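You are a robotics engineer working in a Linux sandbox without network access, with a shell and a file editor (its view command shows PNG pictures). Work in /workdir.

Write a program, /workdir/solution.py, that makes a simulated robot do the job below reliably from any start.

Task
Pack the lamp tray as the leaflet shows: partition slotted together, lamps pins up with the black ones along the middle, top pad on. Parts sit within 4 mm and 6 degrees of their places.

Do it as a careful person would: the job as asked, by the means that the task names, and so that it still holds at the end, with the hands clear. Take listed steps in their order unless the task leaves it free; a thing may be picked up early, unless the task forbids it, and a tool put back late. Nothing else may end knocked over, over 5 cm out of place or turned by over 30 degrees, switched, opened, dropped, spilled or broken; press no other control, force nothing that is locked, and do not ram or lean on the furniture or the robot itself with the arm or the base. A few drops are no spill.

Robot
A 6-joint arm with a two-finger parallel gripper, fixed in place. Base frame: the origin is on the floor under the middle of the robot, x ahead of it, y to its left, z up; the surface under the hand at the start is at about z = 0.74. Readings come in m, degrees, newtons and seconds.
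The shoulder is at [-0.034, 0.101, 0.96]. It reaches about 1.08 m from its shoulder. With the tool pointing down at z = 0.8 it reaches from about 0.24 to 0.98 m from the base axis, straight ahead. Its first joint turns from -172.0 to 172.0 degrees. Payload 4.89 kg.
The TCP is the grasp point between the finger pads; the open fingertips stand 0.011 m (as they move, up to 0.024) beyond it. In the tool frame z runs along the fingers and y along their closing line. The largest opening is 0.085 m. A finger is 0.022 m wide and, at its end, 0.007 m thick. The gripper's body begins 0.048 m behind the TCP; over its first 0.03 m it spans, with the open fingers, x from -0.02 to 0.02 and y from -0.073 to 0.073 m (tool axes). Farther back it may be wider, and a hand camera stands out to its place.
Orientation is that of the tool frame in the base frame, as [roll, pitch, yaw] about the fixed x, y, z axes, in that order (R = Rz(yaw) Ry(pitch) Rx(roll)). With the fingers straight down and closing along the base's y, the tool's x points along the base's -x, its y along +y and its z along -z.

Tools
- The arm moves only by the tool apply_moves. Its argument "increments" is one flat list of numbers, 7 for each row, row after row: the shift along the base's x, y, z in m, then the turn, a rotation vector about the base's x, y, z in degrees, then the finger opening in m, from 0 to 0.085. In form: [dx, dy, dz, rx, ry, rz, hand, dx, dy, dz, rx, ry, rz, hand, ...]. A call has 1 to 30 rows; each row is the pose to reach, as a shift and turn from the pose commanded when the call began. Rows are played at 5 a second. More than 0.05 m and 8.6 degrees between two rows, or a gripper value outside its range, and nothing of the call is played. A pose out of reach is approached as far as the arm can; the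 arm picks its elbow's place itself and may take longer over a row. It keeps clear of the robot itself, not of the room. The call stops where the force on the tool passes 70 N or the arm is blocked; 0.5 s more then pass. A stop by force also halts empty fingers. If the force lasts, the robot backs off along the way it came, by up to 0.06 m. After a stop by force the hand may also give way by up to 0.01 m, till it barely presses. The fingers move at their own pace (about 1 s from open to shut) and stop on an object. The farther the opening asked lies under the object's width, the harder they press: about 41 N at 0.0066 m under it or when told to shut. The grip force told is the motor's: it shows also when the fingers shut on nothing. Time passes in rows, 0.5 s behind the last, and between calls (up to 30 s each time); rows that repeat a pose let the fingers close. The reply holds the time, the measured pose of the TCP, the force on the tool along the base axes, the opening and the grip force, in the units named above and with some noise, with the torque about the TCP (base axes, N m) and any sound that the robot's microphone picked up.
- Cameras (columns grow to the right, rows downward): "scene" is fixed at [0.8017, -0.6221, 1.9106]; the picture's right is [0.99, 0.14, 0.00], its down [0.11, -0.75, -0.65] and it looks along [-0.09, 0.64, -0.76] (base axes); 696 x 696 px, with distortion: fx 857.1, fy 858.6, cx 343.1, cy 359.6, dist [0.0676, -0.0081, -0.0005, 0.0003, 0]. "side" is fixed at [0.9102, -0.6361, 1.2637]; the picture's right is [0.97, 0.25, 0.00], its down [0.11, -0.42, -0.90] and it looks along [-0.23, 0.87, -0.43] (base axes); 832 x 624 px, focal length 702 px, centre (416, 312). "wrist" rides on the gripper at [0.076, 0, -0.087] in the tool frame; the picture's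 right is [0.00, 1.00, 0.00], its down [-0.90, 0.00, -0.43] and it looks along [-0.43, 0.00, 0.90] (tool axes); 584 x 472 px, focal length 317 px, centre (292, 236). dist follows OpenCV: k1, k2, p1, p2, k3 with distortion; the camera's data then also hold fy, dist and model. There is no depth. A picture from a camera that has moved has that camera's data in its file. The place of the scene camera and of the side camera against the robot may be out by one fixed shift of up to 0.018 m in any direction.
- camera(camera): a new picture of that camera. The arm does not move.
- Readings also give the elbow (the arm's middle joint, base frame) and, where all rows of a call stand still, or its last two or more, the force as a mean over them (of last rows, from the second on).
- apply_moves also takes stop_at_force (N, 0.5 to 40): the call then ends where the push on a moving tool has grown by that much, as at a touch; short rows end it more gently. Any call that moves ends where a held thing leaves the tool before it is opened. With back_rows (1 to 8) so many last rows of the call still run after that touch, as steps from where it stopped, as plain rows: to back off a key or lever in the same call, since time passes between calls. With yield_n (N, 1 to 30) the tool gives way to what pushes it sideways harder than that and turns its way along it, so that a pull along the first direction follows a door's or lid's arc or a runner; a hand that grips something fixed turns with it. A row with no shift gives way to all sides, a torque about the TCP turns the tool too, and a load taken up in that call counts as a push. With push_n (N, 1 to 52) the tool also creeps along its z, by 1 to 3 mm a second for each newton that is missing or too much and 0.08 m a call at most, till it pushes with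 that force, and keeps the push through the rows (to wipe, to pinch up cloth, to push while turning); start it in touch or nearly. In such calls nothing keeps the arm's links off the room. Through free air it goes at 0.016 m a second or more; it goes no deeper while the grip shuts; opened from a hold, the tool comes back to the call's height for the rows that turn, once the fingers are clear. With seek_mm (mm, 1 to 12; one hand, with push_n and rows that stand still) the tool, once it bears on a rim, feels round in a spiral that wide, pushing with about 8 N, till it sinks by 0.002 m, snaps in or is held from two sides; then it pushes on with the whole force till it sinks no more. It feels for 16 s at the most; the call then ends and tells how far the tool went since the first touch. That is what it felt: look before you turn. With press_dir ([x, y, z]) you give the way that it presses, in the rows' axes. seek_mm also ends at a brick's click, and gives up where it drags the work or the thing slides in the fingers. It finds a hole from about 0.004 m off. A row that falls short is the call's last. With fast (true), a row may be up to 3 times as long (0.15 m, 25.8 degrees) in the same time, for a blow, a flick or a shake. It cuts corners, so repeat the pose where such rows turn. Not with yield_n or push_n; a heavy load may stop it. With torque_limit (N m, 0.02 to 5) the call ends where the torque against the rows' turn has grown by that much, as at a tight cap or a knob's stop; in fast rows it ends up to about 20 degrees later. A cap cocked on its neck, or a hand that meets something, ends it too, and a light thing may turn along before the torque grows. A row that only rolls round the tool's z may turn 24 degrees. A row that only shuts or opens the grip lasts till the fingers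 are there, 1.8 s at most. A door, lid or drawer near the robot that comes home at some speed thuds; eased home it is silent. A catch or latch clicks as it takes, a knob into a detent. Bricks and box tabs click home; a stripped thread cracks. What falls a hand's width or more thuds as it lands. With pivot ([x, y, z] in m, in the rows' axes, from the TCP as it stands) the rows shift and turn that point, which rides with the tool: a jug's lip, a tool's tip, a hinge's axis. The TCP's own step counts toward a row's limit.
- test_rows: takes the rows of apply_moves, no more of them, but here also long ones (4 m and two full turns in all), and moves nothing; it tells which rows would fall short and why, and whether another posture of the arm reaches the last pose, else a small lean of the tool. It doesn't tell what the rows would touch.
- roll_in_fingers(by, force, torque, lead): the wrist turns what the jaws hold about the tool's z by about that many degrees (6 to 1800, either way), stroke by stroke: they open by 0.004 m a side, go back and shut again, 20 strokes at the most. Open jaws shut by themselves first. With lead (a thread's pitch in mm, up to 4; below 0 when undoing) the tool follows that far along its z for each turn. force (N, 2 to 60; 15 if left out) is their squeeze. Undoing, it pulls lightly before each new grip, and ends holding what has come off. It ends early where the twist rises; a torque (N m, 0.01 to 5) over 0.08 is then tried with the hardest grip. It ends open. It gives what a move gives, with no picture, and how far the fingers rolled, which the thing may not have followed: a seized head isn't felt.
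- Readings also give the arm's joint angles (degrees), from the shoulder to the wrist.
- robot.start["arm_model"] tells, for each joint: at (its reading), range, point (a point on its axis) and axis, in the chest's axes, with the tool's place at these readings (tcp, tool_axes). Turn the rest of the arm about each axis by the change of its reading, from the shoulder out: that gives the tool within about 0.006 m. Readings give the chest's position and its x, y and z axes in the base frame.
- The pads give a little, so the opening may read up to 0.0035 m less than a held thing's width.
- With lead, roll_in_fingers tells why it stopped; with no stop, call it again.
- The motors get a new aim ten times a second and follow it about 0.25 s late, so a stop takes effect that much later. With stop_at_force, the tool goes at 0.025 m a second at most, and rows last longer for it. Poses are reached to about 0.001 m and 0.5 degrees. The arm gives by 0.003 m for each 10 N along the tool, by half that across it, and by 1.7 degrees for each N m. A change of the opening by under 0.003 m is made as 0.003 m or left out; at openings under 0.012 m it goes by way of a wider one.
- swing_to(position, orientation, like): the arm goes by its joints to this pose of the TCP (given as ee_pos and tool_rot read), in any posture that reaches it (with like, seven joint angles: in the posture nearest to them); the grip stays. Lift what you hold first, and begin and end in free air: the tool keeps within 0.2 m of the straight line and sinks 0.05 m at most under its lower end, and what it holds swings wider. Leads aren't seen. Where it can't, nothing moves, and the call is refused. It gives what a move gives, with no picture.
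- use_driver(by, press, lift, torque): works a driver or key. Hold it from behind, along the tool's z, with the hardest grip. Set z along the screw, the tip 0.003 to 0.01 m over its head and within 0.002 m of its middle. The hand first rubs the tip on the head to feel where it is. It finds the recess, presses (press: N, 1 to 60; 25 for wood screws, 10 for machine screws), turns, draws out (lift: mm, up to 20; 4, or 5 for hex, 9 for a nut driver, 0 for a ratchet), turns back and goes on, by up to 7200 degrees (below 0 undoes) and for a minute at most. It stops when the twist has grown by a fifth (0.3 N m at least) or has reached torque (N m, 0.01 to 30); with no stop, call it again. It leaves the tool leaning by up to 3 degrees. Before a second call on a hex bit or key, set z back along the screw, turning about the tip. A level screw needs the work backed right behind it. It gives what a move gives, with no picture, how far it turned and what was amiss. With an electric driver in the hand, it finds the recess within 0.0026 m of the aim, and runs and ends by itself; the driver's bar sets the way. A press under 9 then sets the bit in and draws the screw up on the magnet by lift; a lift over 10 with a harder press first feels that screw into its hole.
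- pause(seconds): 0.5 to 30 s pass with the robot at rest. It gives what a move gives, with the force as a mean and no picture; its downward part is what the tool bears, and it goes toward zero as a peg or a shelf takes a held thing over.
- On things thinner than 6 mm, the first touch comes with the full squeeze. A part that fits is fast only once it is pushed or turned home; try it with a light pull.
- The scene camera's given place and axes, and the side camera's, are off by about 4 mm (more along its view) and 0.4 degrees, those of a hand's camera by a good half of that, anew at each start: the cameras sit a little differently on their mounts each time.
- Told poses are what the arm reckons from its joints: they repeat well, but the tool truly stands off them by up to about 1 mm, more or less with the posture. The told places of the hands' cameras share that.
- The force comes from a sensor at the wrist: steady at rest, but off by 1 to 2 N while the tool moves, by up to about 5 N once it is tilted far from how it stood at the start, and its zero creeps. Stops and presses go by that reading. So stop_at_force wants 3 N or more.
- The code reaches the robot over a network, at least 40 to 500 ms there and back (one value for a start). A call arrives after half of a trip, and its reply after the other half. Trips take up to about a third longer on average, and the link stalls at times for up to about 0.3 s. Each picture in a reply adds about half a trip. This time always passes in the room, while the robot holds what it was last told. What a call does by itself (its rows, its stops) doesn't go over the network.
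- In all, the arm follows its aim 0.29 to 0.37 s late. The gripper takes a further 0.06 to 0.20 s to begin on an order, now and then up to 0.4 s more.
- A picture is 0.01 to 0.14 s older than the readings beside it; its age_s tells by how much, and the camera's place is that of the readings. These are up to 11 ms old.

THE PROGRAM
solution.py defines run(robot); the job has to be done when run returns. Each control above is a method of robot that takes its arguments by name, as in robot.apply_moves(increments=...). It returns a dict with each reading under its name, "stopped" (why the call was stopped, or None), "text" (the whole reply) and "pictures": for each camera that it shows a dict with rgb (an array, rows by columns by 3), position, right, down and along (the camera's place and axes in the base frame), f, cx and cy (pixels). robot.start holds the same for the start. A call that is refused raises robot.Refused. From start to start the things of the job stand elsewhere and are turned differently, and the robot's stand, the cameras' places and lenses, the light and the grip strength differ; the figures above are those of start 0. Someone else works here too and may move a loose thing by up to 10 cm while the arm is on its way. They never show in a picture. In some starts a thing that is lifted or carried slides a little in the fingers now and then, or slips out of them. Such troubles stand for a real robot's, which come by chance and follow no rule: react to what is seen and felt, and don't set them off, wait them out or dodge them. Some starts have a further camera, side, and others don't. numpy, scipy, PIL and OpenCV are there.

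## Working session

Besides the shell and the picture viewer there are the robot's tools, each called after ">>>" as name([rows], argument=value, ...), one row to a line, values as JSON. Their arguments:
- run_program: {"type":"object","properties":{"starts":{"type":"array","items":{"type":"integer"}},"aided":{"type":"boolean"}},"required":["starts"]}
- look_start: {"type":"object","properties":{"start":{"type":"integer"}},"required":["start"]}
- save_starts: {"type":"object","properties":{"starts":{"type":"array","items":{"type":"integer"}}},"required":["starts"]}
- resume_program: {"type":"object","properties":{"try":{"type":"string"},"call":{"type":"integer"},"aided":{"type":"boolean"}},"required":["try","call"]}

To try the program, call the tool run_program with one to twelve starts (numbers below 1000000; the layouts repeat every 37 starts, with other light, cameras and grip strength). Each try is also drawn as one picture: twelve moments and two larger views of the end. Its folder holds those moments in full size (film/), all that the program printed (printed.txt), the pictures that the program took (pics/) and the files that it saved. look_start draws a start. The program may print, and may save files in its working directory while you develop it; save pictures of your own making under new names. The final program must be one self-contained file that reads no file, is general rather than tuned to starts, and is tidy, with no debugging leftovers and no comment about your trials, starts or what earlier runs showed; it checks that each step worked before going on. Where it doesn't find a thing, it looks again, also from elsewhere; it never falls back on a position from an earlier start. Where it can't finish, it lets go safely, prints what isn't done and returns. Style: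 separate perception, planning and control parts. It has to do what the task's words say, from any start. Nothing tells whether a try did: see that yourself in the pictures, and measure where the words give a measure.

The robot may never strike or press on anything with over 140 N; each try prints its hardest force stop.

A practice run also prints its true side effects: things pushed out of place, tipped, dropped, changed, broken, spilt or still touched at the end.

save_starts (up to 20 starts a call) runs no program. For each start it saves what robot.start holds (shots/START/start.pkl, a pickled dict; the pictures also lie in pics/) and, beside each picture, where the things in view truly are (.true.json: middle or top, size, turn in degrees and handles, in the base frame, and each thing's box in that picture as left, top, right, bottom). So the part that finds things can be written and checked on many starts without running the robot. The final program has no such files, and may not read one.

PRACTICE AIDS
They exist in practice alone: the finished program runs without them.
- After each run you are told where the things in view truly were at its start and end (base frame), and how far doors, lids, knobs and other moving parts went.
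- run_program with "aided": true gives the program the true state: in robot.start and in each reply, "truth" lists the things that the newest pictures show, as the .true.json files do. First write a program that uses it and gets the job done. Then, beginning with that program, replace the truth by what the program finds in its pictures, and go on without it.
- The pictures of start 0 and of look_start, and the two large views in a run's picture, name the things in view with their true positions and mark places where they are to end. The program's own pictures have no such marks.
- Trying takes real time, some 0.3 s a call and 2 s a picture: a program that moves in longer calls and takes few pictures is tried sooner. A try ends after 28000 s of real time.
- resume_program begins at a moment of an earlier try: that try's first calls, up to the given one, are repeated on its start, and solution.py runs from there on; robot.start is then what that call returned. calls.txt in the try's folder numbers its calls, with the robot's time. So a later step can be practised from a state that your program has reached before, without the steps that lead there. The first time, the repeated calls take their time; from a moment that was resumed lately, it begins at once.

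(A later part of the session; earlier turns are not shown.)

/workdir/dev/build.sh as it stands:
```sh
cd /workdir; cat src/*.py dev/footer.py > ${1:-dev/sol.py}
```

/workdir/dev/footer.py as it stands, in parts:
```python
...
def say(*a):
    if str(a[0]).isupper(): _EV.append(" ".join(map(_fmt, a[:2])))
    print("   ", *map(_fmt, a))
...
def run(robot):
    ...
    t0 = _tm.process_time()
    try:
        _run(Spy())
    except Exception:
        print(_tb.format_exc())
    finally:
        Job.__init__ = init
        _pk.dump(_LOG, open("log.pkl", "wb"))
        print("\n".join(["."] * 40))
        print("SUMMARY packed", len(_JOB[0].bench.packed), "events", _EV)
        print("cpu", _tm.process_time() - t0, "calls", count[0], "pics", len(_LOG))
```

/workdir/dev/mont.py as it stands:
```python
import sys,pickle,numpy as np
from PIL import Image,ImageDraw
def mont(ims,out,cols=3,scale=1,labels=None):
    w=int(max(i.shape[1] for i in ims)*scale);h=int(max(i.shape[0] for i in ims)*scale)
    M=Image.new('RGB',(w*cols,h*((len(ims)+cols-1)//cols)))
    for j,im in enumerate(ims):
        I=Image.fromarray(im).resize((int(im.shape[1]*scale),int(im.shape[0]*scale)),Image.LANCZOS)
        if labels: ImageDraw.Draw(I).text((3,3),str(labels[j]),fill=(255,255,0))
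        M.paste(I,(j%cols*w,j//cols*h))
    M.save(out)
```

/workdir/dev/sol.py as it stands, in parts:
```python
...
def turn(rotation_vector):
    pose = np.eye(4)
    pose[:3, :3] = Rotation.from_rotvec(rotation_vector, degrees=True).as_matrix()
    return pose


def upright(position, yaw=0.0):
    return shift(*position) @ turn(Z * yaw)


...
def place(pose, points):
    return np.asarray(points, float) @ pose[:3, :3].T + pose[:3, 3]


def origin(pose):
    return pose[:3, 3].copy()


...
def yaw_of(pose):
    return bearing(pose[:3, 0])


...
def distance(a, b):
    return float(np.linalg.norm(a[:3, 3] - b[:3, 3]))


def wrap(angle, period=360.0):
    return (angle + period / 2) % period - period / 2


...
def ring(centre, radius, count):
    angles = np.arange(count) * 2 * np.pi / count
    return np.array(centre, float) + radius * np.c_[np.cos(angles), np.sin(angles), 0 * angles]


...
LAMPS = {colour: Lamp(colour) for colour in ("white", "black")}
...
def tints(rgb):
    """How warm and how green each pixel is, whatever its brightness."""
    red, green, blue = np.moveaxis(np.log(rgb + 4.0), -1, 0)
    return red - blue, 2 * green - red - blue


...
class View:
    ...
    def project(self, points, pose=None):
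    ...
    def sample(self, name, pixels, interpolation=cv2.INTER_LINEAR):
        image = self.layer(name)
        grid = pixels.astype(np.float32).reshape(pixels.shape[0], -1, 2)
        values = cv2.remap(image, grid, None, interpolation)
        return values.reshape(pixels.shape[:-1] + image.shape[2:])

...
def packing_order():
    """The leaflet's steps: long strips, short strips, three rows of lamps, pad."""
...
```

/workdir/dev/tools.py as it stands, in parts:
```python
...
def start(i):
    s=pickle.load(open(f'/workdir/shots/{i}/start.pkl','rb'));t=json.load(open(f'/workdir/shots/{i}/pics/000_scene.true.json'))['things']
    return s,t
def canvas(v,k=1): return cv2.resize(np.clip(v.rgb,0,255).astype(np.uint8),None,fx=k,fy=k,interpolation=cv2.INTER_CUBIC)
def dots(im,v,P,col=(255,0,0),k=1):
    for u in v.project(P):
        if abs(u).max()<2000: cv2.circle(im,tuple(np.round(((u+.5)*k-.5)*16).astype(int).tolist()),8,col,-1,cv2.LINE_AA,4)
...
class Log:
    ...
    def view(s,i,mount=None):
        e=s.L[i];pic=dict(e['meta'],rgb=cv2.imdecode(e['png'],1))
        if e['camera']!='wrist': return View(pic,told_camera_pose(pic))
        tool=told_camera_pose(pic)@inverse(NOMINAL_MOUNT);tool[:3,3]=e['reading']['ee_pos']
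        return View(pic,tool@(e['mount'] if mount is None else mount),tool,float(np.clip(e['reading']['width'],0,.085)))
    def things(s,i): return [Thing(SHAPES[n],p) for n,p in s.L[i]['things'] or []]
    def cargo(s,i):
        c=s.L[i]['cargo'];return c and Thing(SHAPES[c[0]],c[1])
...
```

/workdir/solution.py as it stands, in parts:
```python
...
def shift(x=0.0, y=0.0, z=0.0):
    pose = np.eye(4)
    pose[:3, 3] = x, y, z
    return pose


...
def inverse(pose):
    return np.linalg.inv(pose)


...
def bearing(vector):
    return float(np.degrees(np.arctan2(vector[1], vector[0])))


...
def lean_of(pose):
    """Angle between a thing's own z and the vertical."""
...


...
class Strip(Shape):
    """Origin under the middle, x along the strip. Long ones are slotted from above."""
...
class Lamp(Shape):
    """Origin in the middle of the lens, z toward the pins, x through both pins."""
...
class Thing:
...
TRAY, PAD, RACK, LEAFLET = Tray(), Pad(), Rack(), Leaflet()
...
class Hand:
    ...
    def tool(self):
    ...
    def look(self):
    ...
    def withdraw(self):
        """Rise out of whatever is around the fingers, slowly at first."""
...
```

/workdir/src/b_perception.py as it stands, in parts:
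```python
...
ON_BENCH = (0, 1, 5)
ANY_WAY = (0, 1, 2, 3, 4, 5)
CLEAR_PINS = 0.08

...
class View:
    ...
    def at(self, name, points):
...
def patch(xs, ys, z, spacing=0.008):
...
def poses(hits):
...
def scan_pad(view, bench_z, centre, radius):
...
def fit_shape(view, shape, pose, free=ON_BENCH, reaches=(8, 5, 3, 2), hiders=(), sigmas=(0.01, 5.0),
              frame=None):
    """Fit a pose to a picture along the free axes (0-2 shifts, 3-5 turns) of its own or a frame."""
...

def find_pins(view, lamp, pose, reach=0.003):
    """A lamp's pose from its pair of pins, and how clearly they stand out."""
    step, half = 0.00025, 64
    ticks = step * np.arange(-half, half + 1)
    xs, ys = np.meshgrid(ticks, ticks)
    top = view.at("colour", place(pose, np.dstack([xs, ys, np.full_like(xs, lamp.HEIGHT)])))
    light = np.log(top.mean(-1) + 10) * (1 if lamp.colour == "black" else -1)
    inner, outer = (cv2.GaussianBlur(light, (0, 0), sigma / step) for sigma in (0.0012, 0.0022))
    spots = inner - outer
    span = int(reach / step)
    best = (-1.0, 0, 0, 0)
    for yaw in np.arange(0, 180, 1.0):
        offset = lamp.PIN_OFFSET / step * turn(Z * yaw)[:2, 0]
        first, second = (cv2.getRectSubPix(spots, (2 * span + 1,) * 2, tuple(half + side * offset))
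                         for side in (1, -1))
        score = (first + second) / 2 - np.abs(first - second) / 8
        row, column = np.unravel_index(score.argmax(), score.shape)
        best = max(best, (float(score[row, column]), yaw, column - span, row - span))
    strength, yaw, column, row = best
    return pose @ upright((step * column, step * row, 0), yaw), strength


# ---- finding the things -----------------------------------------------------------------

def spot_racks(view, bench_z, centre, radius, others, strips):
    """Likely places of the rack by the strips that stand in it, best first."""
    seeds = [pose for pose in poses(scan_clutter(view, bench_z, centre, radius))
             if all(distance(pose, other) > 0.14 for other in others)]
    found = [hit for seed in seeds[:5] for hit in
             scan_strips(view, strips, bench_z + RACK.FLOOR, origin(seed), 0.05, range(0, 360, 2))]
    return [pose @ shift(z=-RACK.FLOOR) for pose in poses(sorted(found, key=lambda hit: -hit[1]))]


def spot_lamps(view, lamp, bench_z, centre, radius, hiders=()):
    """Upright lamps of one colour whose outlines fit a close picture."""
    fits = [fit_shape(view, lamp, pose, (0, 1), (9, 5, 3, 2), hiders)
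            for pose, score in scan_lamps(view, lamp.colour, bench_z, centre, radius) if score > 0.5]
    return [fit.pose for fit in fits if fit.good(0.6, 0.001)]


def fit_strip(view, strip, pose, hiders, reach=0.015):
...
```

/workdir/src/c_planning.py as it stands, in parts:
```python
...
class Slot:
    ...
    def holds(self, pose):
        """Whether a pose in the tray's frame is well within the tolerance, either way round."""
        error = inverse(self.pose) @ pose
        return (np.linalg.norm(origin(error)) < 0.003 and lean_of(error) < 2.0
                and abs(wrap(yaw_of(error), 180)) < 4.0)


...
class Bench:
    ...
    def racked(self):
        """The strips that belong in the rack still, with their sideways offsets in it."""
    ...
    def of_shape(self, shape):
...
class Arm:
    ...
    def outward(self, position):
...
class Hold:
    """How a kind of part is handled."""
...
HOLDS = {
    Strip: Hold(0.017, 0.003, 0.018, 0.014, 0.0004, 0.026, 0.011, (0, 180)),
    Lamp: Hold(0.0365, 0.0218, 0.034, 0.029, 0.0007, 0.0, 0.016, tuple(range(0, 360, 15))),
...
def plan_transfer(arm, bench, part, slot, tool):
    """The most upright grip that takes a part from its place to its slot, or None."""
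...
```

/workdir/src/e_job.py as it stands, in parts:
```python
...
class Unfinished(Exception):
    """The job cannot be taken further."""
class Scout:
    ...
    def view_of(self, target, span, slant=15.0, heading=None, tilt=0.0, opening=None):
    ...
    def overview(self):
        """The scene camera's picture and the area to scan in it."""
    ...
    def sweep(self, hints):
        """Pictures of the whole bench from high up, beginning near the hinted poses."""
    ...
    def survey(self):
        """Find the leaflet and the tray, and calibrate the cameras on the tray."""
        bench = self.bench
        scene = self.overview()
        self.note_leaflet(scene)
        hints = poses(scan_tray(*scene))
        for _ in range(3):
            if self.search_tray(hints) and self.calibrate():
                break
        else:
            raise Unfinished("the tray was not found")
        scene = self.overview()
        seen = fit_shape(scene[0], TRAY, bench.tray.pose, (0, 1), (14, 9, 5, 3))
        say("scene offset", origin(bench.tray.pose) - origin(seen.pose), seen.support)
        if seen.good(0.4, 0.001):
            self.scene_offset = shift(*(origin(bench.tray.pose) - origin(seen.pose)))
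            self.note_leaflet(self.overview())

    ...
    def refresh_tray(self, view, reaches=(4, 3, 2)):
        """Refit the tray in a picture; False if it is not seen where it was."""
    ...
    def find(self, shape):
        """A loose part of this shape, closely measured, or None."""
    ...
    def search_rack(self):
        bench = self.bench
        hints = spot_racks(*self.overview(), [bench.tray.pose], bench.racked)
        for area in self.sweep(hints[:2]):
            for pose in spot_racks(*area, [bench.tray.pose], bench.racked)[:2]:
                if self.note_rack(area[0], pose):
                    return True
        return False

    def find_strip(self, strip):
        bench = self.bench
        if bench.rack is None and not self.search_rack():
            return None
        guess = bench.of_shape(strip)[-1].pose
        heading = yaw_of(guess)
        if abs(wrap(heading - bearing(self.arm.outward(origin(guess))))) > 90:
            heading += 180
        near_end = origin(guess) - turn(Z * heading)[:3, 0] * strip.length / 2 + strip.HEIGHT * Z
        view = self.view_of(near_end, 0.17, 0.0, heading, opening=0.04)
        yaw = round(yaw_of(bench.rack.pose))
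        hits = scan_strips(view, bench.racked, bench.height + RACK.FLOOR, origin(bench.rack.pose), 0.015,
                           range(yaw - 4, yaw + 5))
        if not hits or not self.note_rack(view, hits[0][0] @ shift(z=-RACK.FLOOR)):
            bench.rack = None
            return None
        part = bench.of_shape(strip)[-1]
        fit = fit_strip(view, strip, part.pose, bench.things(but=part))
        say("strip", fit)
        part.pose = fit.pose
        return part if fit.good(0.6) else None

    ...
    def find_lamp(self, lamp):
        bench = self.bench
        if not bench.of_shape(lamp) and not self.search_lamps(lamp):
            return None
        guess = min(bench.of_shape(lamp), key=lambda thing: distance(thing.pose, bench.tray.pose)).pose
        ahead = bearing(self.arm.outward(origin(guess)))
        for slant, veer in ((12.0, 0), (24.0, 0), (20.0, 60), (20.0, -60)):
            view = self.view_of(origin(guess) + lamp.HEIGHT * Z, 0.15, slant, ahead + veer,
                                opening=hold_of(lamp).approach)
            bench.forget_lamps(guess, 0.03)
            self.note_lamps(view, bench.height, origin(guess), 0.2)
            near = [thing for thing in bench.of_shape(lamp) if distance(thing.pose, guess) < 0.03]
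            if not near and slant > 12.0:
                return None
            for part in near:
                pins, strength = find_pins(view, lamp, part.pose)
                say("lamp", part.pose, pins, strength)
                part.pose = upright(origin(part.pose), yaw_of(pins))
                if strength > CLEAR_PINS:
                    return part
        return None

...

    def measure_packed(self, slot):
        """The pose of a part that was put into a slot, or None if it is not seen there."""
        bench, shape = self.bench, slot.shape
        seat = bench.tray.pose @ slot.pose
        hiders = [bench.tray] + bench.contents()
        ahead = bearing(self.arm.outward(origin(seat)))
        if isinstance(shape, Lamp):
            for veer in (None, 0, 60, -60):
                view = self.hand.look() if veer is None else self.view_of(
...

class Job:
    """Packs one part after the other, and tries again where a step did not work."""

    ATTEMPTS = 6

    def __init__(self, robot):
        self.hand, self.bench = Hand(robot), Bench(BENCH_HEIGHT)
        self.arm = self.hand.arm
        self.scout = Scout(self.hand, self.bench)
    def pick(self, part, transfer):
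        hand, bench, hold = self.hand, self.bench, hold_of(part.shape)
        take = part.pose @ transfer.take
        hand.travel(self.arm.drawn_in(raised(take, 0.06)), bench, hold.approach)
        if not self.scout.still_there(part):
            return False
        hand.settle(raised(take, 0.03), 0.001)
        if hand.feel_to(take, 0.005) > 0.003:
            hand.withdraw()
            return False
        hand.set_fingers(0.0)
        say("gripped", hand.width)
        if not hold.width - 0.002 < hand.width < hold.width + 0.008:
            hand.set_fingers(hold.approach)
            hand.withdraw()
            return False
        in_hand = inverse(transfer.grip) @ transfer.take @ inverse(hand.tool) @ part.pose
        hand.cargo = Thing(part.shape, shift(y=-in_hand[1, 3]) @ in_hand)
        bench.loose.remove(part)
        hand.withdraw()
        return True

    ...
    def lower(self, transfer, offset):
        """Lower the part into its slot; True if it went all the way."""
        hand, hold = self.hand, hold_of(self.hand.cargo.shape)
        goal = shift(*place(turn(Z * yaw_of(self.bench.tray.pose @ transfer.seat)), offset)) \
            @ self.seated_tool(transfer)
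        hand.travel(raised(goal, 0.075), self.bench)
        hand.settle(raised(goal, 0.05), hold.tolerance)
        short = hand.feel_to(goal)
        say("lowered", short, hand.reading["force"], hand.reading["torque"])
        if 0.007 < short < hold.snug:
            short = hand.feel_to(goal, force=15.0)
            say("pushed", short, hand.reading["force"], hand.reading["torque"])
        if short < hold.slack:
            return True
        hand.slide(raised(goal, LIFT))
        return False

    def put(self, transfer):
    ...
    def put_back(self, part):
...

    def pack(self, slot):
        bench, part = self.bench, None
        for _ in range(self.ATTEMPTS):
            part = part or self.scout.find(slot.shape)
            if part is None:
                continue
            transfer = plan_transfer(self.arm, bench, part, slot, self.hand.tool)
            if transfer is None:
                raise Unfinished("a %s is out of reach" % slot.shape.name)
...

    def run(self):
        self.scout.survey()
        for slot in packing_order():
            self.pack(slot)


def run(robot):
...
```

View /workdir/v/a.png

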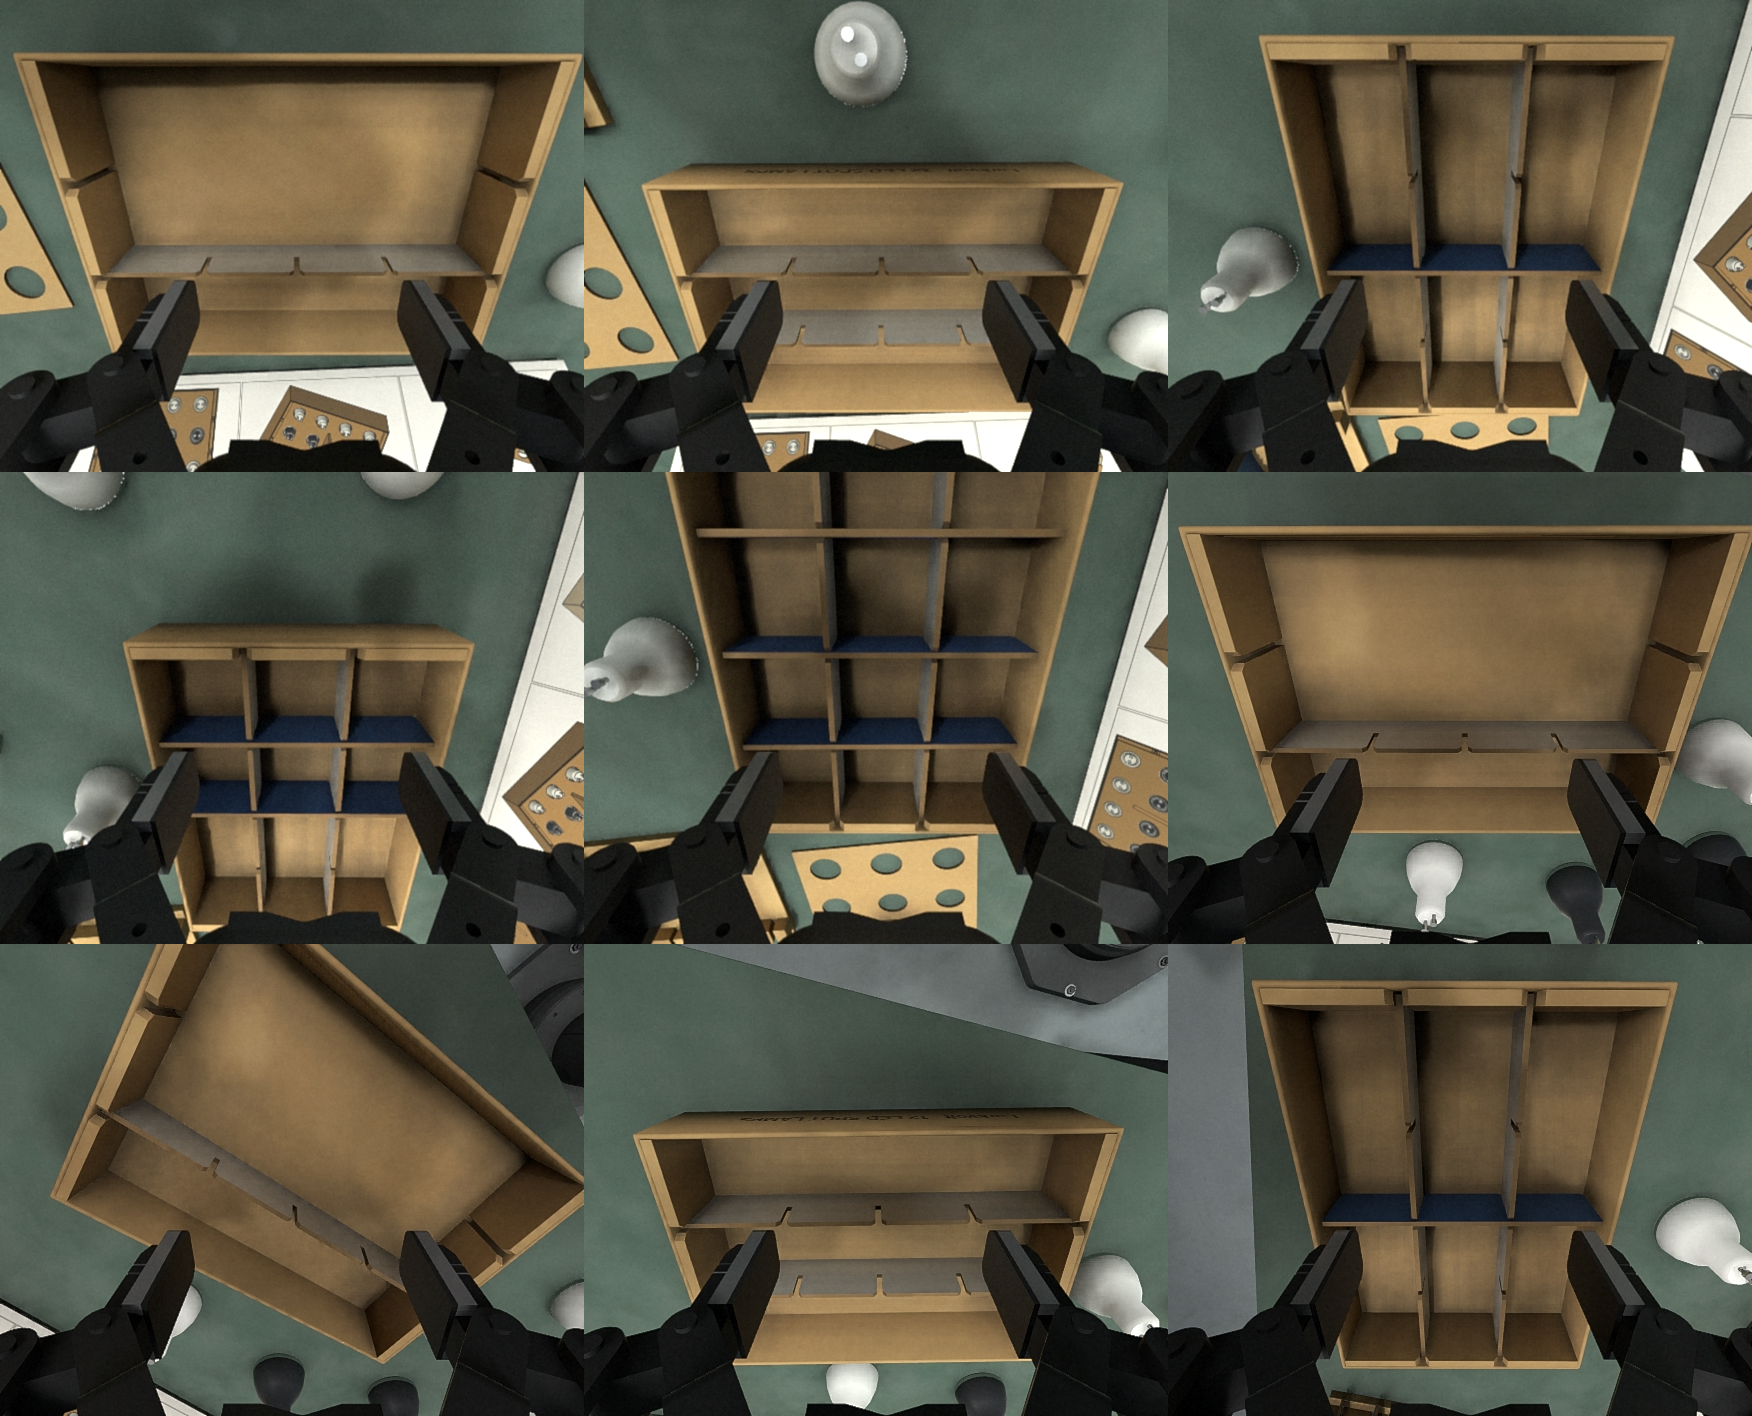

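```bash
cd /workdir && cat > dev/t17.py <<'E'
from tools import *
def find_pins2(view, lamp, pose, reach=0.003, sig=0.0003, sat=0.25, mix=0.5):
    step, half = 0.00025, 64
    ticks = step * np.arange(-half, half + 1)
    xs, ys = np.meshgrid(ticks, ticks)
    top = view.sample("colour", view.project(place(pose, np.dstack([xs, ys, np.full_like(xs, lamp.HEIGHT)]))), cv2.INTER_CUBIC)
    light = cv2.GaussianBlur(np.log(np.maximum(top.mean(-1),0) + 25), (0, 0), sig / step)
    down, right = np.gradient(light, 1000 * step)
    slope = right + 1j * down
    strength = np.abs(slope) + 1e-9
    field = (slope / strength) ** 2 * strength / (strength + sat)
    spokes = (xs + 1j * ys)[half - 16:half + 17, half - 16:half + 17]
    rim = np.exp(-0.5 * ((np.abs(spokes) - lamp.PIN_RADIUS) / 0.0003) ** 2)
    kernel = rim / rim.sum() * np.exp(2j * np.angle(spokes))
    spots = (cv2.filter2D(field.real, -1, kernel.real) + cv2.filter2D(field.imag, -1, kernel.imag)).astype(np.float32)
    span = int(reach / step)
    best = (-1.0, 0, 0, 0)
    for yaw in np.arange(0, 180, 1.0):
        offset = lamp.PIN_OFFSET / step * turn(Z * yaw)[:2, 0]
        first, second = (cv2.getRectSubPix(spots, (2 * span + 1,) * 2, tuple(half + side * offset)) for side in (1, -1))
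        score = (first + second) / 2 - np.abs(first - second) *mix
        row, column = np.unravel_index(score.argmax(), score.shape)
        best = max(best, (float(score[row, column]), yaw, column - span, row - span))
    strength, yaw, column, row = best
    return pose @ upright((step * column, step * row, 0), yaw), strength
data=[];packed=[]
for n,st in ((5,0),(6,1),(6,9),(6,36),(7,1),(7,6)):
    L=Log(n,st);txt=open(L.dir+'/printed.txt').read();_,T=start(st)
    for m in re.finditer(r'PIC (\d+) .*\n    lamp \[(\S+) (\S+) (\S+)',txt):
        i=int(m[1]);p=np.array([float(m[k])/1e3 for k in(2,3,4)])
        TT=L.L[i]['truth'] or T
        t=min(TT,key=lambda t:np.linalg.norm(np.array(t['centre'])[:2]-p[:2]))
        if np.linalg.norm(np.array(t['centre'])[:2]-p[:2])<.004: data.append((n,st,i,L.view(i),LAMPS[t['name'][:5]],upright(p),t['yaw']))
    for i in range(1,len(L)):
        c=L.cargo(i-1)
        if c and isinstance(c.shape,Lamp) and not L.cargo(i) and L.L[i]['camera']=='wrist':
            v=L.view(i);k=L.L[i]['packed']-(1 if n<7 else 0)
            seat=L.things(i)[0].pose@packing_order()[k].pose
            if np.linalg.norm((origin(v.tool)-origin(seat))[:2])<.02: packed.append((n,st,i,v,c.shape,seat,yaw_of(seat)))
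print(len(data),len(packed))
if __name__=='__main__':
  for name,f in [('old',find_pins)]+[((sat,mix),functools.partial(find_pins2,sat=sat,mix=mix)) for sat in (.03,.1,.3) for mix in (.2,.5)]:
    for D,reach in((data,.003),(packed,.005)):
        R=[]
        for n,st,i,v,l,p,yaw in D:
            q,s=f(v,l,p,reach);R.append((wrap(yaw_of(q)-yaw,180),distance(p,q)*1e3,s))
        R=np.array(R);bad=(np.abs(R[:,0])>5)|(R[:,1]>3)
        print(name,'bad',bad.sum(),'rms %.2f max %.1f'%(R[~bad,0].std(),np.abs(R[~bad,0]).max()),'bad strengths',np.round(np.sort(R[bad,2]),2),'good low',np.round(np.sort(R[~bad,2])[:8],2))
E
python3 dev/t17.py
```

```text
45 41
old bad 6 rms 1.35 max 3.0 bad strengths [0.02 0.03 0.03 0.03 0.04 0.05] good low [0.04 0.07 0.1  0.12 0.13 0.13 0.13 0.13]
old bad 26 rms 1.18 max 3.0 bad strengths [0.13 0.14 0.14 0.15 0.15 0.15 0.17 0.17 0.17 0.18 0.18 0.19 0.19 0.19 0.2  0.21 0.21 0.22 0.23 0.23 0.23 0.25 0.25 0.26 0.26 0.28] good low [0.13 0.15 0.2  0.26 0.29 0.3  0.3  0.31]
(0.03, 0.2) bad 1 rms 0.98 max 4.0 bad strengths [0.41] good low [0.4  0.41 0.42 0.46 0.47 0.49 0.52 0.59]
(0.03, 0.2) bad 2 rms 1.81 max 3.0 bad strengths [0.41 0.59] good low [0.38 0.46 0.47 0.52 0.55 0.55 0.59 0.6 ]
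(0.03, 0.5) bad 2 rms 1.18 max 3.0 bad strengths [0.41 0.54] good low [0.34 0.39 0.4  0.41 0.44 0.45 0.48 0.56]
(0.03, 0.5) bad 2 rms 1.40 max 5.0 bad strengths [0.41 0.53] good low [0.37 0.46 0.46 0.46 0.49 0.49 0.52 0.52]
(0.1, 0.2) bad 1 rms 0.79 max 2.0 bad strengths [0.29] good low [0.26 0.26 0.29 0.3  0.35 0.35 0.39 0.45]
(0.1, 0.2) bad 3 rms 1.58 max 3.0 bad strengths [0.31 0.35 0.47] good low [0.36 0.39 0.4  0.47 0.47 0.49 0.49 0.51]
(0.1, 0.5) bad 2 rms 1.10 max 3.0 bad strengths [0.29 0.44] good low [0.2  0.25 0.28 0.28 0.31 0.32 0.33 0.42]
(0.1, 0.5) bad 2 rms 1.07 max 3.0 bad strengths [0.34 0.41] good low [0.28 0.34 0.35 0.35 0.39 0.41 0.43 0.45]
(0.3, 0.2) bad 1 rms 0.82 max 2.0 bad strengths [0.17] good low [0.13 0.14 0.16 0.16 0.19 0.2  0.27 0.28]
(0.3, 0.2) bad 3 rms 1.59 max 3.0 bad strengths [0.22 0.26 0.31] good low [0.23 0.25 0.28 0.3  0.32 0.33 0.33 0.33]
(0.3, 0.5) bad 3 rms 1.11 max 3.0 bad strengths [0.11 0.16 0.3 ] good low [0.12 0.14 0.14 0.17 0.17 0.23 0.24 0.27]
(0.3, 0.5) bad 3 rms 1.02 max 3.0 bad strengths [0.22 0.24 0.26] good low [0.21 0.22 0.25 0.27 0.28 0.29 0.29 0.31]
```

```bash
cd /workdir && cat > dev/t18.py <<'E'
from t17 import *
ims=[];labels=[]
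for D,reach in((data,.003),(packed,.004)):
    R=[]
    for n,st,i,v,l,p,yaw in D:
        q,s=find_pins2(v,l,p,reach,sat=.1,mix=.3);e=wrap(yaw_of(q)-yaw,180)
        R.append((s-(1 if abs(e)>5 else 0),s,e,v,l,q,n,st,i))
    for _,s,e,v,l,q,n,st,i in sorted(R,key=lambda r:r[0])[:12]:
        im=canvas(v,5)
        for sd in (1,-1): dots(im,v,place(q,ring((sd*.005,0,l.HEIGHT),.0025,8)),k=5)
        u=(v.project(place(q,[(0,0,.055)]))[0]*5).astype(int)
        ims.append(im[u[1]-140:u[1]+140,u[0]-140:u[0]+140]);labels.append('%d/%d/%d s%.2f e%.0f'%(n,st,i,s,e))
mont(ims,'/workdir/v/a.png',6,1,labels=labels)
E
python3 dev/t18.py
```

```text
45 41
```

View /workdir/v/a.png

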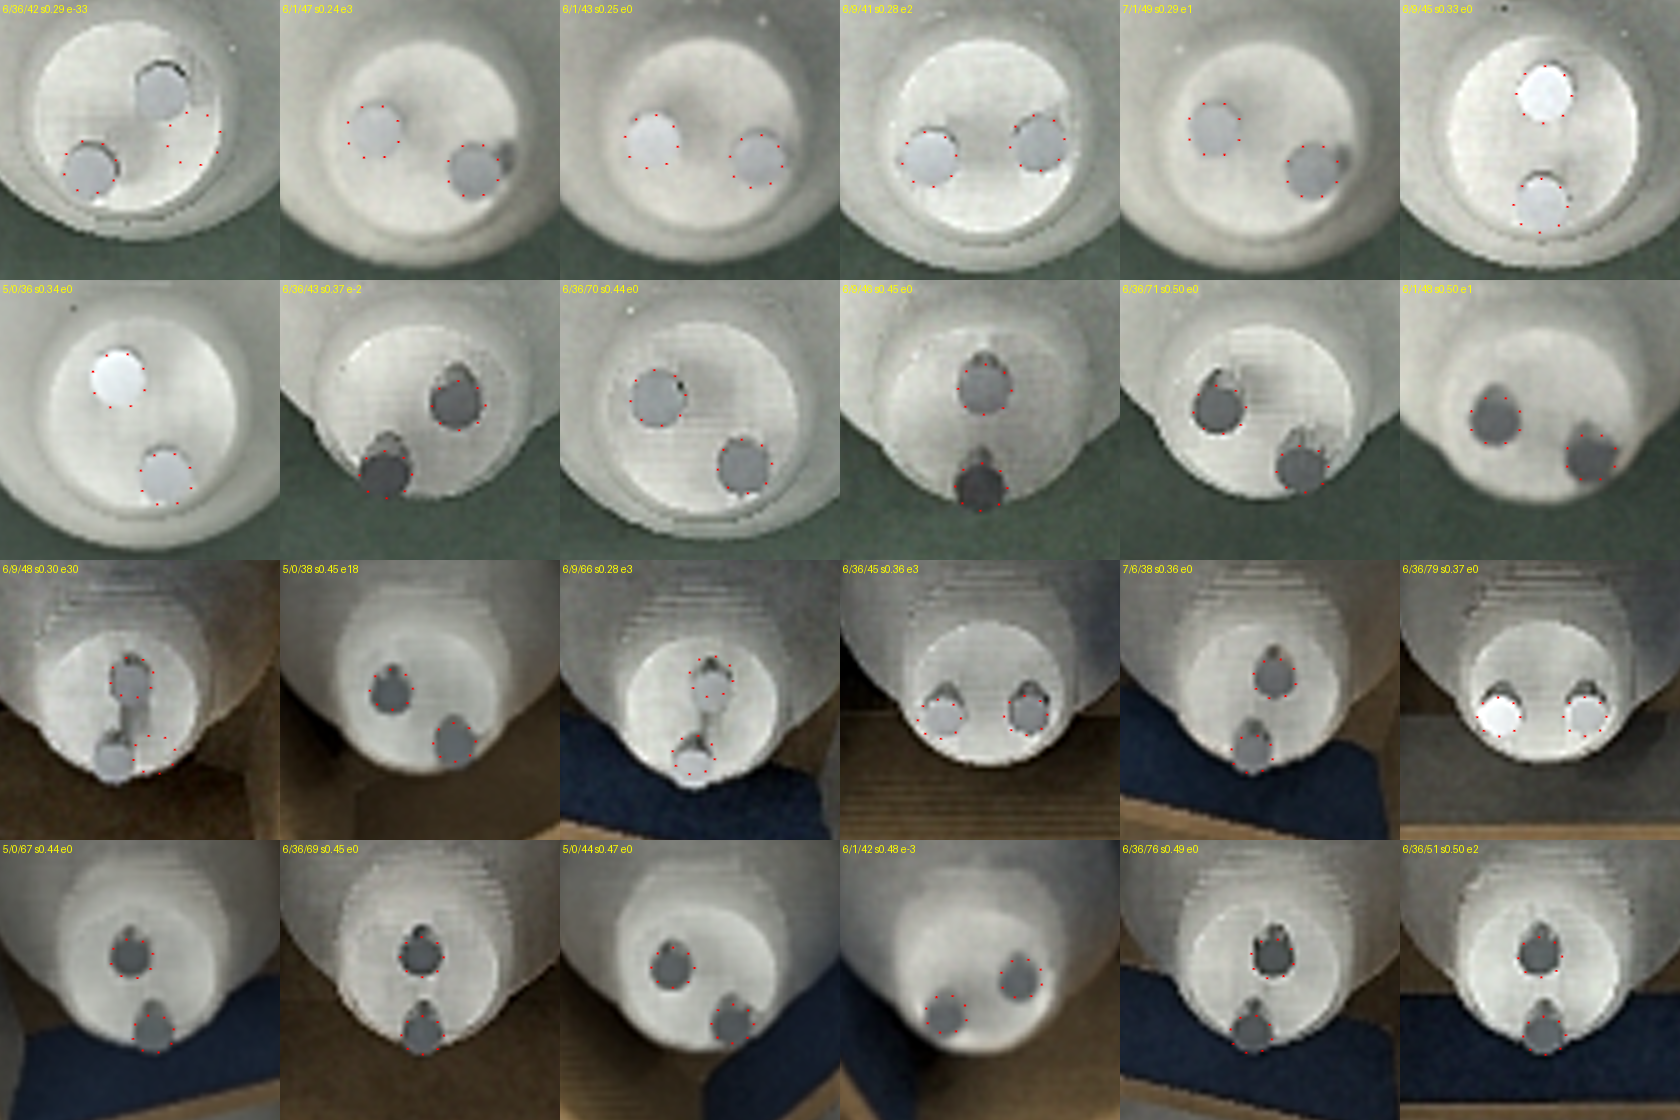

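```bash
cd /workdir && cat > dev/t19.py <<'E'
from t17 import *
packed=[d for d in packed if d[:3]!=(5,0,38)]
def fp(view, lamp, pose, reach=0.003, sig=0.0003, sat=0.1, mix=0.3, off=.005, rad=.0025, blue=0.0, k=0):
    step, half = 0.00025, 64
    ticks = step * np.arange(-half, half + 1)
    xs, ys = np.meshgrid(ticks, ticks)
    top = view.sample("colour", view.project(place(pose, np.dstack([xs, ys, np.full_like(xs, lamp.HEIGHT)]))), cv2.INTER_CUBIC)
    light = cv2.GaussianBlur(np.log(np.maximum(top.mean(-1),0) + 25), (0, 0), sig / step)
    down, right = np.gradient(light, 1000 * step)
    slope = right + 1j * down
    strength = np.abs(slope) + 1e-9
    field = (slope / strength) ** 2 * strength / (strength + sat)
    spokes = (xs + 1j * ys)[half - 16:half + 17, half - 16:half + 17]
    rim = np.exp(-0.5 * ((np.abs(spokes) - rad) / 0.0003) ** 2)
    kernel = rim / rim.sum() * np.exp(2j * np.angle(spokes))
    spots = (cv2.filter2D(field.real, -1, kernel.real) + cv2.filter2D(field.imag, -1, kernel.imag)).astype(np.float32)
    if blue:
        w,g=tints(np.maximum(top,0)+20)
        w=np.clip(w,-.08,.08)
        spots=spots+blue*(cv2.GaussianBlur(w,(0,0),.0025/step)-cv2.GaussianBlur(w,(0,0),.0012/step)).astype(np.float32)
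    span = int(reach / step)
    best = (-1.0, 0, 0, 0)
    for yaw in np.arange(0, 180, 1.0):
        offset = off / step * turn(Z * yaw)[:2, 0]
        first, second = (cv2.getRectSubPix(spots, (2 * span + 1,) * 2, tuple(half + side * offset)) for side in (1, -1))
        score = (first + second) / 2 - np.abs(first - second) *mix
        row, column = np.unravel_index(score.argmax(), score.shape)
        best = max(best, (float(score[row, column]), yaw, column - span, row - span))
    strength, yaw, column, row = best
    return pose @ upright((step * column, step * row, 0), yaw), strength
for kw in [{},dict(off=.0051),dict(off=.0052),dict(off=.0053),dict(off=.0052,rad=.0024),dict(off=.0052,rad=.0026),dict(off=.0052,blue=3),dict(off=.0052,blue=6),dict(off=.0052,blue=3,sat=.05)]:
    for D,reach in((data,.003),(packed,.004)):
        R=[]
        for n,st,i,v,l,p,yaw in D:
            q,s=fp(v,l,p,reach,**kw);R.append((wrap(yaw_of(q)-yaw,180),distance(p,q)*1e3,s))
        R=np.array(R);bad=(np.abs(R[:,0])>5)|(R[:,1]>3)
        print(kw,'bad',bad.sum(),'rms %.2f max %.1f mean %.3f'%(R[~bad,0].std(),np.abs(R[~bad,0]).max(),R[~bad,2].mean()),'bad',np.round(np.sort(R[bad,2]),2),'low',np.round(np.sort(R[~bad,2])[:6],2))
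E
python3 dev/t19.py
```

```text
45 41
{} bad 1 rms 0.92 max 3.0 mean 0.622 bad [0.29] low [0.24 0.25 0.28 0.29 0.33 0.34]
{} bad 1 rms 1.57 max 3.0 mean 0.601 bad [0.3] low [0.28 0.36 0.36 0.37 0.44 0.45]
{'off': 0.0051} bad 1 rms 0.90 max 2.0 mean 0.616 bad [0.28] low [0.24 0.25 0.28 0.29 0.33 0.35]
{'off': 0.0051} bad 0 rms 1.82 max 3.0 mean 0.586 bad [] low [0.27 0.31 0.36 0.36 0.38 0.44]
{'off': 0.0052} bad 1 rms 0.99 max 3.0 mean 0.603 bad [0.28] low [0.23 0.25 0.28 0.29 0.33 0.35]
{'off': 0.0052} bad 1 rms 1.60 max 3.0 mean 0.587 bad [0.28] low [0.32 0.36 0.37 0.38 0.44 0.44]
{'off': 0.0053} bad 1 rms 1.05 max 3.0 mean 0.584 bad [0.27] low [0.22 0.24 0.26 0.29 0.32 0.33]
{'off': 0.0053} bad 2 rms 1.88 max 5.0 mean 0.580 bad [0.28 0.37] low [0.34 0.36 0.39 0.42 0.44 0.45]
{'off': 0.0052, 'rad': 0.0024} bad 1 rms 0.96 max 3.0 mean 0.605 bad [0.27] low [0.24 0.26 0.28 0.29 0.34 0.35]
{'off': 0.0052, 'rad': 0.0024} bad 1 rms 1.63 max 5.0 mean 0.593 bad [0.27] low [0.31 0.36 0.38 0.38 0.46 0.46]
{'off': 0.0052, 'rad': 0.0026} bad 1 rms 1.06 max 3.0 mean 0.591 bad [0.28] low [0.23 0.23 0.27 0.29 0.31 0.33]
{'off': 0.0052, 'rad': 0.0026} bad 2 rms 1.62 max 3.0 mean 0.581 bad [0.28 0.37] low [0.31 0.35 0.39 0.42 0.42 0.43]
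{'off': 0.0052, 'blue': 3} bad 0 rms 1.01 max 3.0 mean 0.655 bad [] low [0.31 0.32 0.33 0.35 0.37 0.41]
{'off': 0.0052, 'blue': 3} bad 0 rms 1.73 max 3.0 mean 0.663 bad [] low [0.29 0.4  0.4  0.45 0.46 0.51]
{'off': 0.0052, 'blue': 6} bad 0 rms 1.01 max 3.0 mean 0.716 bad [] low [0.38 0.39 0.41 0.43 0.45 0.49]
{'off': 0.0052, 'blue': 6} bad 0 rms 1.75 max 4.0 mean 0.744 bad [] low [0.32 0.43 0.48 0.53 0.53 0.58]
{'off': 0.0052, 'blue': 3, 'sat': 0.05} bad 0 rms 1.11 max 3.0 mean 0.738 bad [] low [0.38 0.39 0.4  0.45 0.45 0.47]
{'off': 0.0052, 'blue': 3, 'sat': 0.05} bad 0 rms 1.80 max 3.0 mean 0.735 bad [] low [0.35 0.44 0.46 0.52 0.54 0.56]
```

```bash
cd /workdir && python3 - <<'E'
s=open('src/b_perception.py').read()
a=s.index('def find_pins');b=s.index('# ---- finding the things')
s=s[:a]+'''def find_pins(view, lamp, pose, reach=0.003):
    """A lamp's pose from the round edges of its pin heads, and how clearly they stand out."""
    step, half = 0.00025, 64
    ticks = step * np.arange(-half, half + 1)
    xs, ys = np.meshgrid(ticks, ticks)
    pixels = view.project(place(pose, np.dstack([xs, ys, np.full_like(xs, lamp.HEIGHT)])))
    light = np.log(np.abs(view.sample("colour", pixels, cv2.INTER_CUBIC).mean(-1)) + 25)
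    down, right = np.gradient(cv2.GaussianBlur(light, (0, 0), 1.2), 1000 * step)
    slope = right + 1j * down
    edges = np.exp(2j * np.angle(slope)) * np.abs(slope) / (np.abs(slope) + 0.1)
    spokes = (xs + 1j * ys)[half - 16:half + 17, half - 16:half + 17]
    rim = np.exp(-0.5 * ((np.abs(spokes) - lamp.PIN_RADIUS) / 0.0003) ** 2)
    head = np.exp(2j * np.angle(spokes)) * rim / rim.sum()
    spots = np.float32(cv2.filter2D(edges.real, -1, head.real) + cv2.filter2D(edges.imag, -1, head.imag))
    span = int(reach / step)
    best = (-1.0, 0, 0, 0)
    for yaw in range(180):
        offset = lamp.PIN_OFFSET / step * turn(Z * yaw)[:2, 0]
        first, second = (cv2.getRectSubPix(spots, (2 * span + 1,) * 2, tuple(half + side * offset))
                         for side in (1, -1))
        score = (first + second) / 2 - 0.3 * np.abs(first - second)
        row, column = np.unravel_index(score.argmax(), score.shape)
        best = max(best, (float(score[row, column]), yaw, column - span, row - span))
    strength, yaw, column, row = best
    return pose @ upright((step * column, step * row, 0), yaw), strength


def find_top_edge(view, strip, seat):
    """The pose of a strip in its slots, from where its grey or blue face ends, and how clearly."""
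    side = np.sign(place(inverse(seat), view.eye)[1]) * strip.THICKNESS / 2
    edge = patch((-0.42 * strip.length, 0.42 * strip.length), (side, side), strip.HEIGHT, 0.002)
    options = [seat @ shift(z=rise) @ turn(Y * pitch)
               for rise in np.arange(-0.003, 0.026, 0.0005) for pitch in np.arange(-5, 5.1, 0.25)]
    points = np.array([place(option, edge) for option in options])
    above, below = (tints(view.at("colour", points + height * Z))[0] for height in (0.0014, -0.0014))
    contrast = np.clip(above - below, -0.3, 0.3) * view.at("clear", points)
    return options[contrast.mean(1).argmax()], float(contrast.mean(1).max() / 0.3)


'''+s[b:]
s=s.replace("CLEAR_PINS = 0.08","CLEAR = 0.4")
open('src/b_perception.py','w').write(s)

s=open('src/e_job.py').read()
s=s.replace("CLEAR_PINS","CLEAR")
s=s.replace('''        hints = spot_racks(*self.overview(), [bench.tray.pose], bench.racked)
        for area in self.sweep(hints[:2]):
            for pose in spot_racks(*area, [bench.tray.pose], bench.racked)[:2]:''','''        scene = self.overview()
        hints = spot_racks(*scene, [bench.tray.pose] + poses(scan_pad(*scene))[:1], bench.racked)
        for area in self.sweep(hints[:2]):
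            for pose in spot_racks(*area, [bench.tray.pose], bench.racked)[:6]:''')
s=s.replace("        guess = bench.of_shape(strip)[-1].pose\n","        guess = bench.rack.pose @ shift(0, bench.racked[-1][1], RACK.FLOOR)\n")
s=s.replace("((12.0, 0), (24.0, 0), (20.0, 60), (20.0, -60))","((17.0, 0), (25.0, 0), (20.0, 60), (20.0, -60))").replace("slant > 12.0","slant > 17.0")
a=s.index('    def measure_packed');b=s.index('class Job:')
s=s[:a]+'''    def slot_views(self, slot):
        """Pictures of a slot from several sides."""
        seat = self.bench.tray.pose @ slot.pose
        ahead = bearing(self.arm.outward(origin(seat)))
        if isinstance(slot.shape, Strip):
            across = ahead + wrap(yaw_of(seat) + 90 - ahead, 180)
            for veer in (0, 30, -30):
                yield self.view_of(origin(seat) + Strip.HEIGHT * Z, 0.19, 33.0, across + veer, opening=0.08)
        elif isinstance(slot.shape, Lamp):
            heading = bearing(-self.hand.tool[:3, 0])
            for veer in (heading - ahead, 0, 60, -60):
                yield self.view_of(origin(seat) + Lamp.HEIGHT * Z, 0.165, 20.0, ahead + veer)
        else:
            for veer in (0, 45, -45):
                yield self.view_of(origin(seat), 0.22, 15.0, ahead + veer, opening=0.06)

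    def look_into(self, slot):
        """The part that is in a slot, or None; one that seems out of place is looked at again."""
        bench, shape, sightings = self.bench, slot.shape, []
        for view in self.slot_views(slot):
            self.refresh_tray(view)
            seat = bench.tray.pose @ slot.pose
            if isinstance(shape, Strip):
                pose, strength = find_top_edge(view, shape, seat)
            elif isinstance(shape, Lamp):
                pose, strength = find_pins(view, shape, seat, 0.004)
            else:
                fit = fit_shape(view, shape, seat, ANY_WAY, (8, 5, 3, 2), bench.things(), (0.004, 2.0))
                pose, strength = fit.pose, fit.support
            say("packed", shape.name, inverse(seat) @ pose, strength)
            if strength > CLEAR and slot.holds(inverse(bench.tray.pose) @ pose):
                return Thing(shape, pose)
            sightings.append((strength, Thing(shape, pose)))
        strength, part = max(sightings, key=lambda sighting: sighting[0])
        return part if strength > CLEAR else None


'''+s[b:]
s=s.replace("        bench.loose.remove(part)\n        hand.withdraw()","        bench.loose = [thing for thing in bench.loose if thing is not part]\n        hand.withdraw()")
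s=s.replace("        hand.withdraw()\n        self.bench.loose.append(part)\n","        hand.withdraw()\n")
a=s.index('    def pack(self, slot)');b=s.index('    def run(self)')
s=s[:a]+'''    def move(self, part, slot):
        transfer = plan_transfer(self.arm, self.bench, part, slot, self.hand.tool)
        if transfer is None:
            raise Unfinished("a %s is out of reach" % slot.shape.name)
        try:
            if self.pick(part, transfer) and not self.put(transfer):
                say("PUTBACK", slot.shape.name)
                self.put_back(part)
        except Slipped:
            say("SLIPPED", slot.shape.name, self.hand.tool)
            self.hand.look()
            self.scout.view_of(origin(self.hand.tool) * (1, 1, 0) + self.bench.height * Z, 0.25, opening=0.06)
            raise Unfinished("slipped")

    def pack(self, slot):
        bench, in_slot = self.bench, None
        for _ in range(self.ATTEMPTS):
            part = in_slot or self.scout.find(slot.shape)
            if part is None:
                say("NOTFOUND", slot.shape.name)
                continue
            self.move(part, slot)
            in_slot = self.scout.look_into(slot)
            if in_slot is not None and slot.holds(inverse(bench.tray.pose) @ in_slot.pose):
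                bench.packed.append(slot)
                return
            say("AGAIN" if in_slot is None else "REGRIP", slot.shape.name)
        raise Unfinished("a %s could not be put into its place" % slot.shape.name)

'''+s[b:]
s=s.replace('''        if short < hold.slack:
            return True''','''        if short > 0.003:
            say("SHORT", round(short * 1000))
        if short < hold.slack:
            return True''')
open('src/e_job.py','w').write(s)
s=open('src/c_planning.py').read()
s=s.replace("Hold(0.017, 0.003, 0.018, 0.014, 0.0004, 0.026, 0.011, (0, 180))","Hold(0.015, 0.003, 0.018, 0.014, 0.0004, 0.031, 0.023, (0, 180))")
open('src/c_planning.py','w').write(s)
s=open('dev/footer.py').read()
s=s.replace('''print("\\n".join(["."] * 40))''','''print(" " * 3000)''')
open('dev/footer.py','w').write(s)
E
cat > dev/t20.py <<'E'
from tools import *
for st in (1,6):
    L=Log(7,st);txt=open(L.dir+'/printed.txt').read()
    for i in map(int,re.findall(r'PIC (\d+) .*\n    packed strip',txt)):
        v=L.view(i);tray=L.things(i)[0].pose;k=L.L[i]['packed'];sl=packing_order()[k]
        tray=fit_shape(v,TRAY,tray,ON_BENCH,(4,3,2),(),(.003,2)).pose
        t=time.time();p,s=find_top_edge(v,sl.shape,tray@sl.pose);t=time.time()-t
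        nxt=packing_order()[k+1]
        print(st,i,fmt(inverse(tray@sl.pose)@p),'%.2f %.2fs'%(s,t),'absent:',k in(0,2,3) and round(find_top_edge(v,nxt.shape,tray@nxt.pose)[1],2))
E
python3 dev/t20.py; bash dev/build.sh solution.py
```

```text
1 22 [-0.0 0.0 0.0 | 0.0 -0.2 0.0] 0.64 0.08s absent: 0.02
1 26 [0.0 0.0 -0.5 | -0.0 -0.2 0.0] 0.61 0.07s absent: False
1 30 [0.0 0.0 -2.0 | 0.0 0.0 0.0] 0.96 0.05s absent: 0.04
1 34 [0.0 0.0 -2.5 | -0.0 0.5 0.0] 0.96 0.05s absent: 0.05
1 46 [0.0 0.0 -1.0 | -0.0 -1.5 0.0] 0.91 0.05s absent: False
6 15 [0.0 0.0 0.0 | 0.0 0.0 0.0] 0.54 0.07s absent: 0.02
6 16 [0.0 0.0 0.0 | 0.0 0.0 0.0] 0.54 0.07s absent: 0.03
6 20 [0.0 0.0 -1.0 | -0.0 -0.2 -0.0] 0.49 0.07s absent: False
6 24 [0.0 0.0 -0.5 | 0.0 1.8 0.0] 0.92 0.06s absent: 0.04
6 28 [0.0 0.0 -2.0 | 0.0 -1.5 0.0] 0.94 0.06s absent: 0.7
6 32 [0.0 0.0 -1.5 | -0.0 0.2 0.0] 0.99 0.06s absent: False
```

```bash
cd /workdir && python3 - <<'E'
s=open('src/b_perception.py').read()
s=s.replace('''    above, below = (tints(view.at("colour", points + height * Z))[0] for height in (0.0014, -0.0014))
    contrast = np.clip(above - below, -0.3, 0.3) * view.at("clear", points)
    return options[contrast.mean(1).argmax()], float(contrast.mean(1).max() / 0.3)
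''','''    above, below = (tints(view.at("colour", points + height * Z) + 30)[0] for height in (0.0014, -0.0014))
    contrast = (above - below) * view.at("clear", points)
    best = contrast.mean(1).argmax()
    return options[best], float(np.mean(contrast[best] > 0.05))
''')
open('src/b_perception.py','w').write(s)
s=open('src/c_planning.py').read()
s=s.replace('''        return (np.linalg.norm(origin(error)) < 0.003 and lean_of(error) < 2.0
                and abs(wrap(yaw_of(error), 180)) < 4.0)''','''        return (np.linalg.norm(error[:2, 3]) < 0.003 and error[2, 3] < 0.002
                and lean_of(error) < 2.0 and abs(wrap(yaw_of(error), 180)) < 4.0)''')
open('src/c_planning.py','w').write(s)
E
python3 dev/t20.py; bash dev/build.sh solution.py
```

```text
1 22 [-0.0 0.0 0.0 | 0.0 -0.2 0.0] 0.79 0.08s absent: 0.02
1 26 [0.0 0.0 -1.0 | -0.0 -0.2 0.0] 0.81 0.07s absent: False
1 30 [0.0 0.0 -2.0 | -0.0 0.3 0.0] 1.00 0.06s absent: 0.04
1 34 [0.0 0.0 -2.5 | -0.0 0.5 0.0] 1.00 0.05s absent: 0.0
1 46 [0.0 0.0 -0.5 | 0.0 0.3 0.0] 0.89 0.05s absent: False
6 15 [0.0 0.0 0.0 | 0.0 0.0 0.0] 0.80 0.07s absent: 0.02
6 16 [0.0 0.0 0.0 | 0.0 0.0 0.0] 0.86 0.07s absent: 0.03
6 20 [0.0 0.0 -1.0 | -0.0 -0.2 -0.0] 0.85 0.07s absent: False
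6 24 [0.0 0.0 -0.5 | -0.0 0.2 0.0] 0.89 0.06s absent: 0.01
6 28 [0.0 0.0 -2.0 | 0.0 -0.7 0.0] 0.96 0.06s absent: 0.66
6 32 [0.0 0.0 -1.5 | 0.0 0.0 -0.0] 1.00 0.06s absent: False
```

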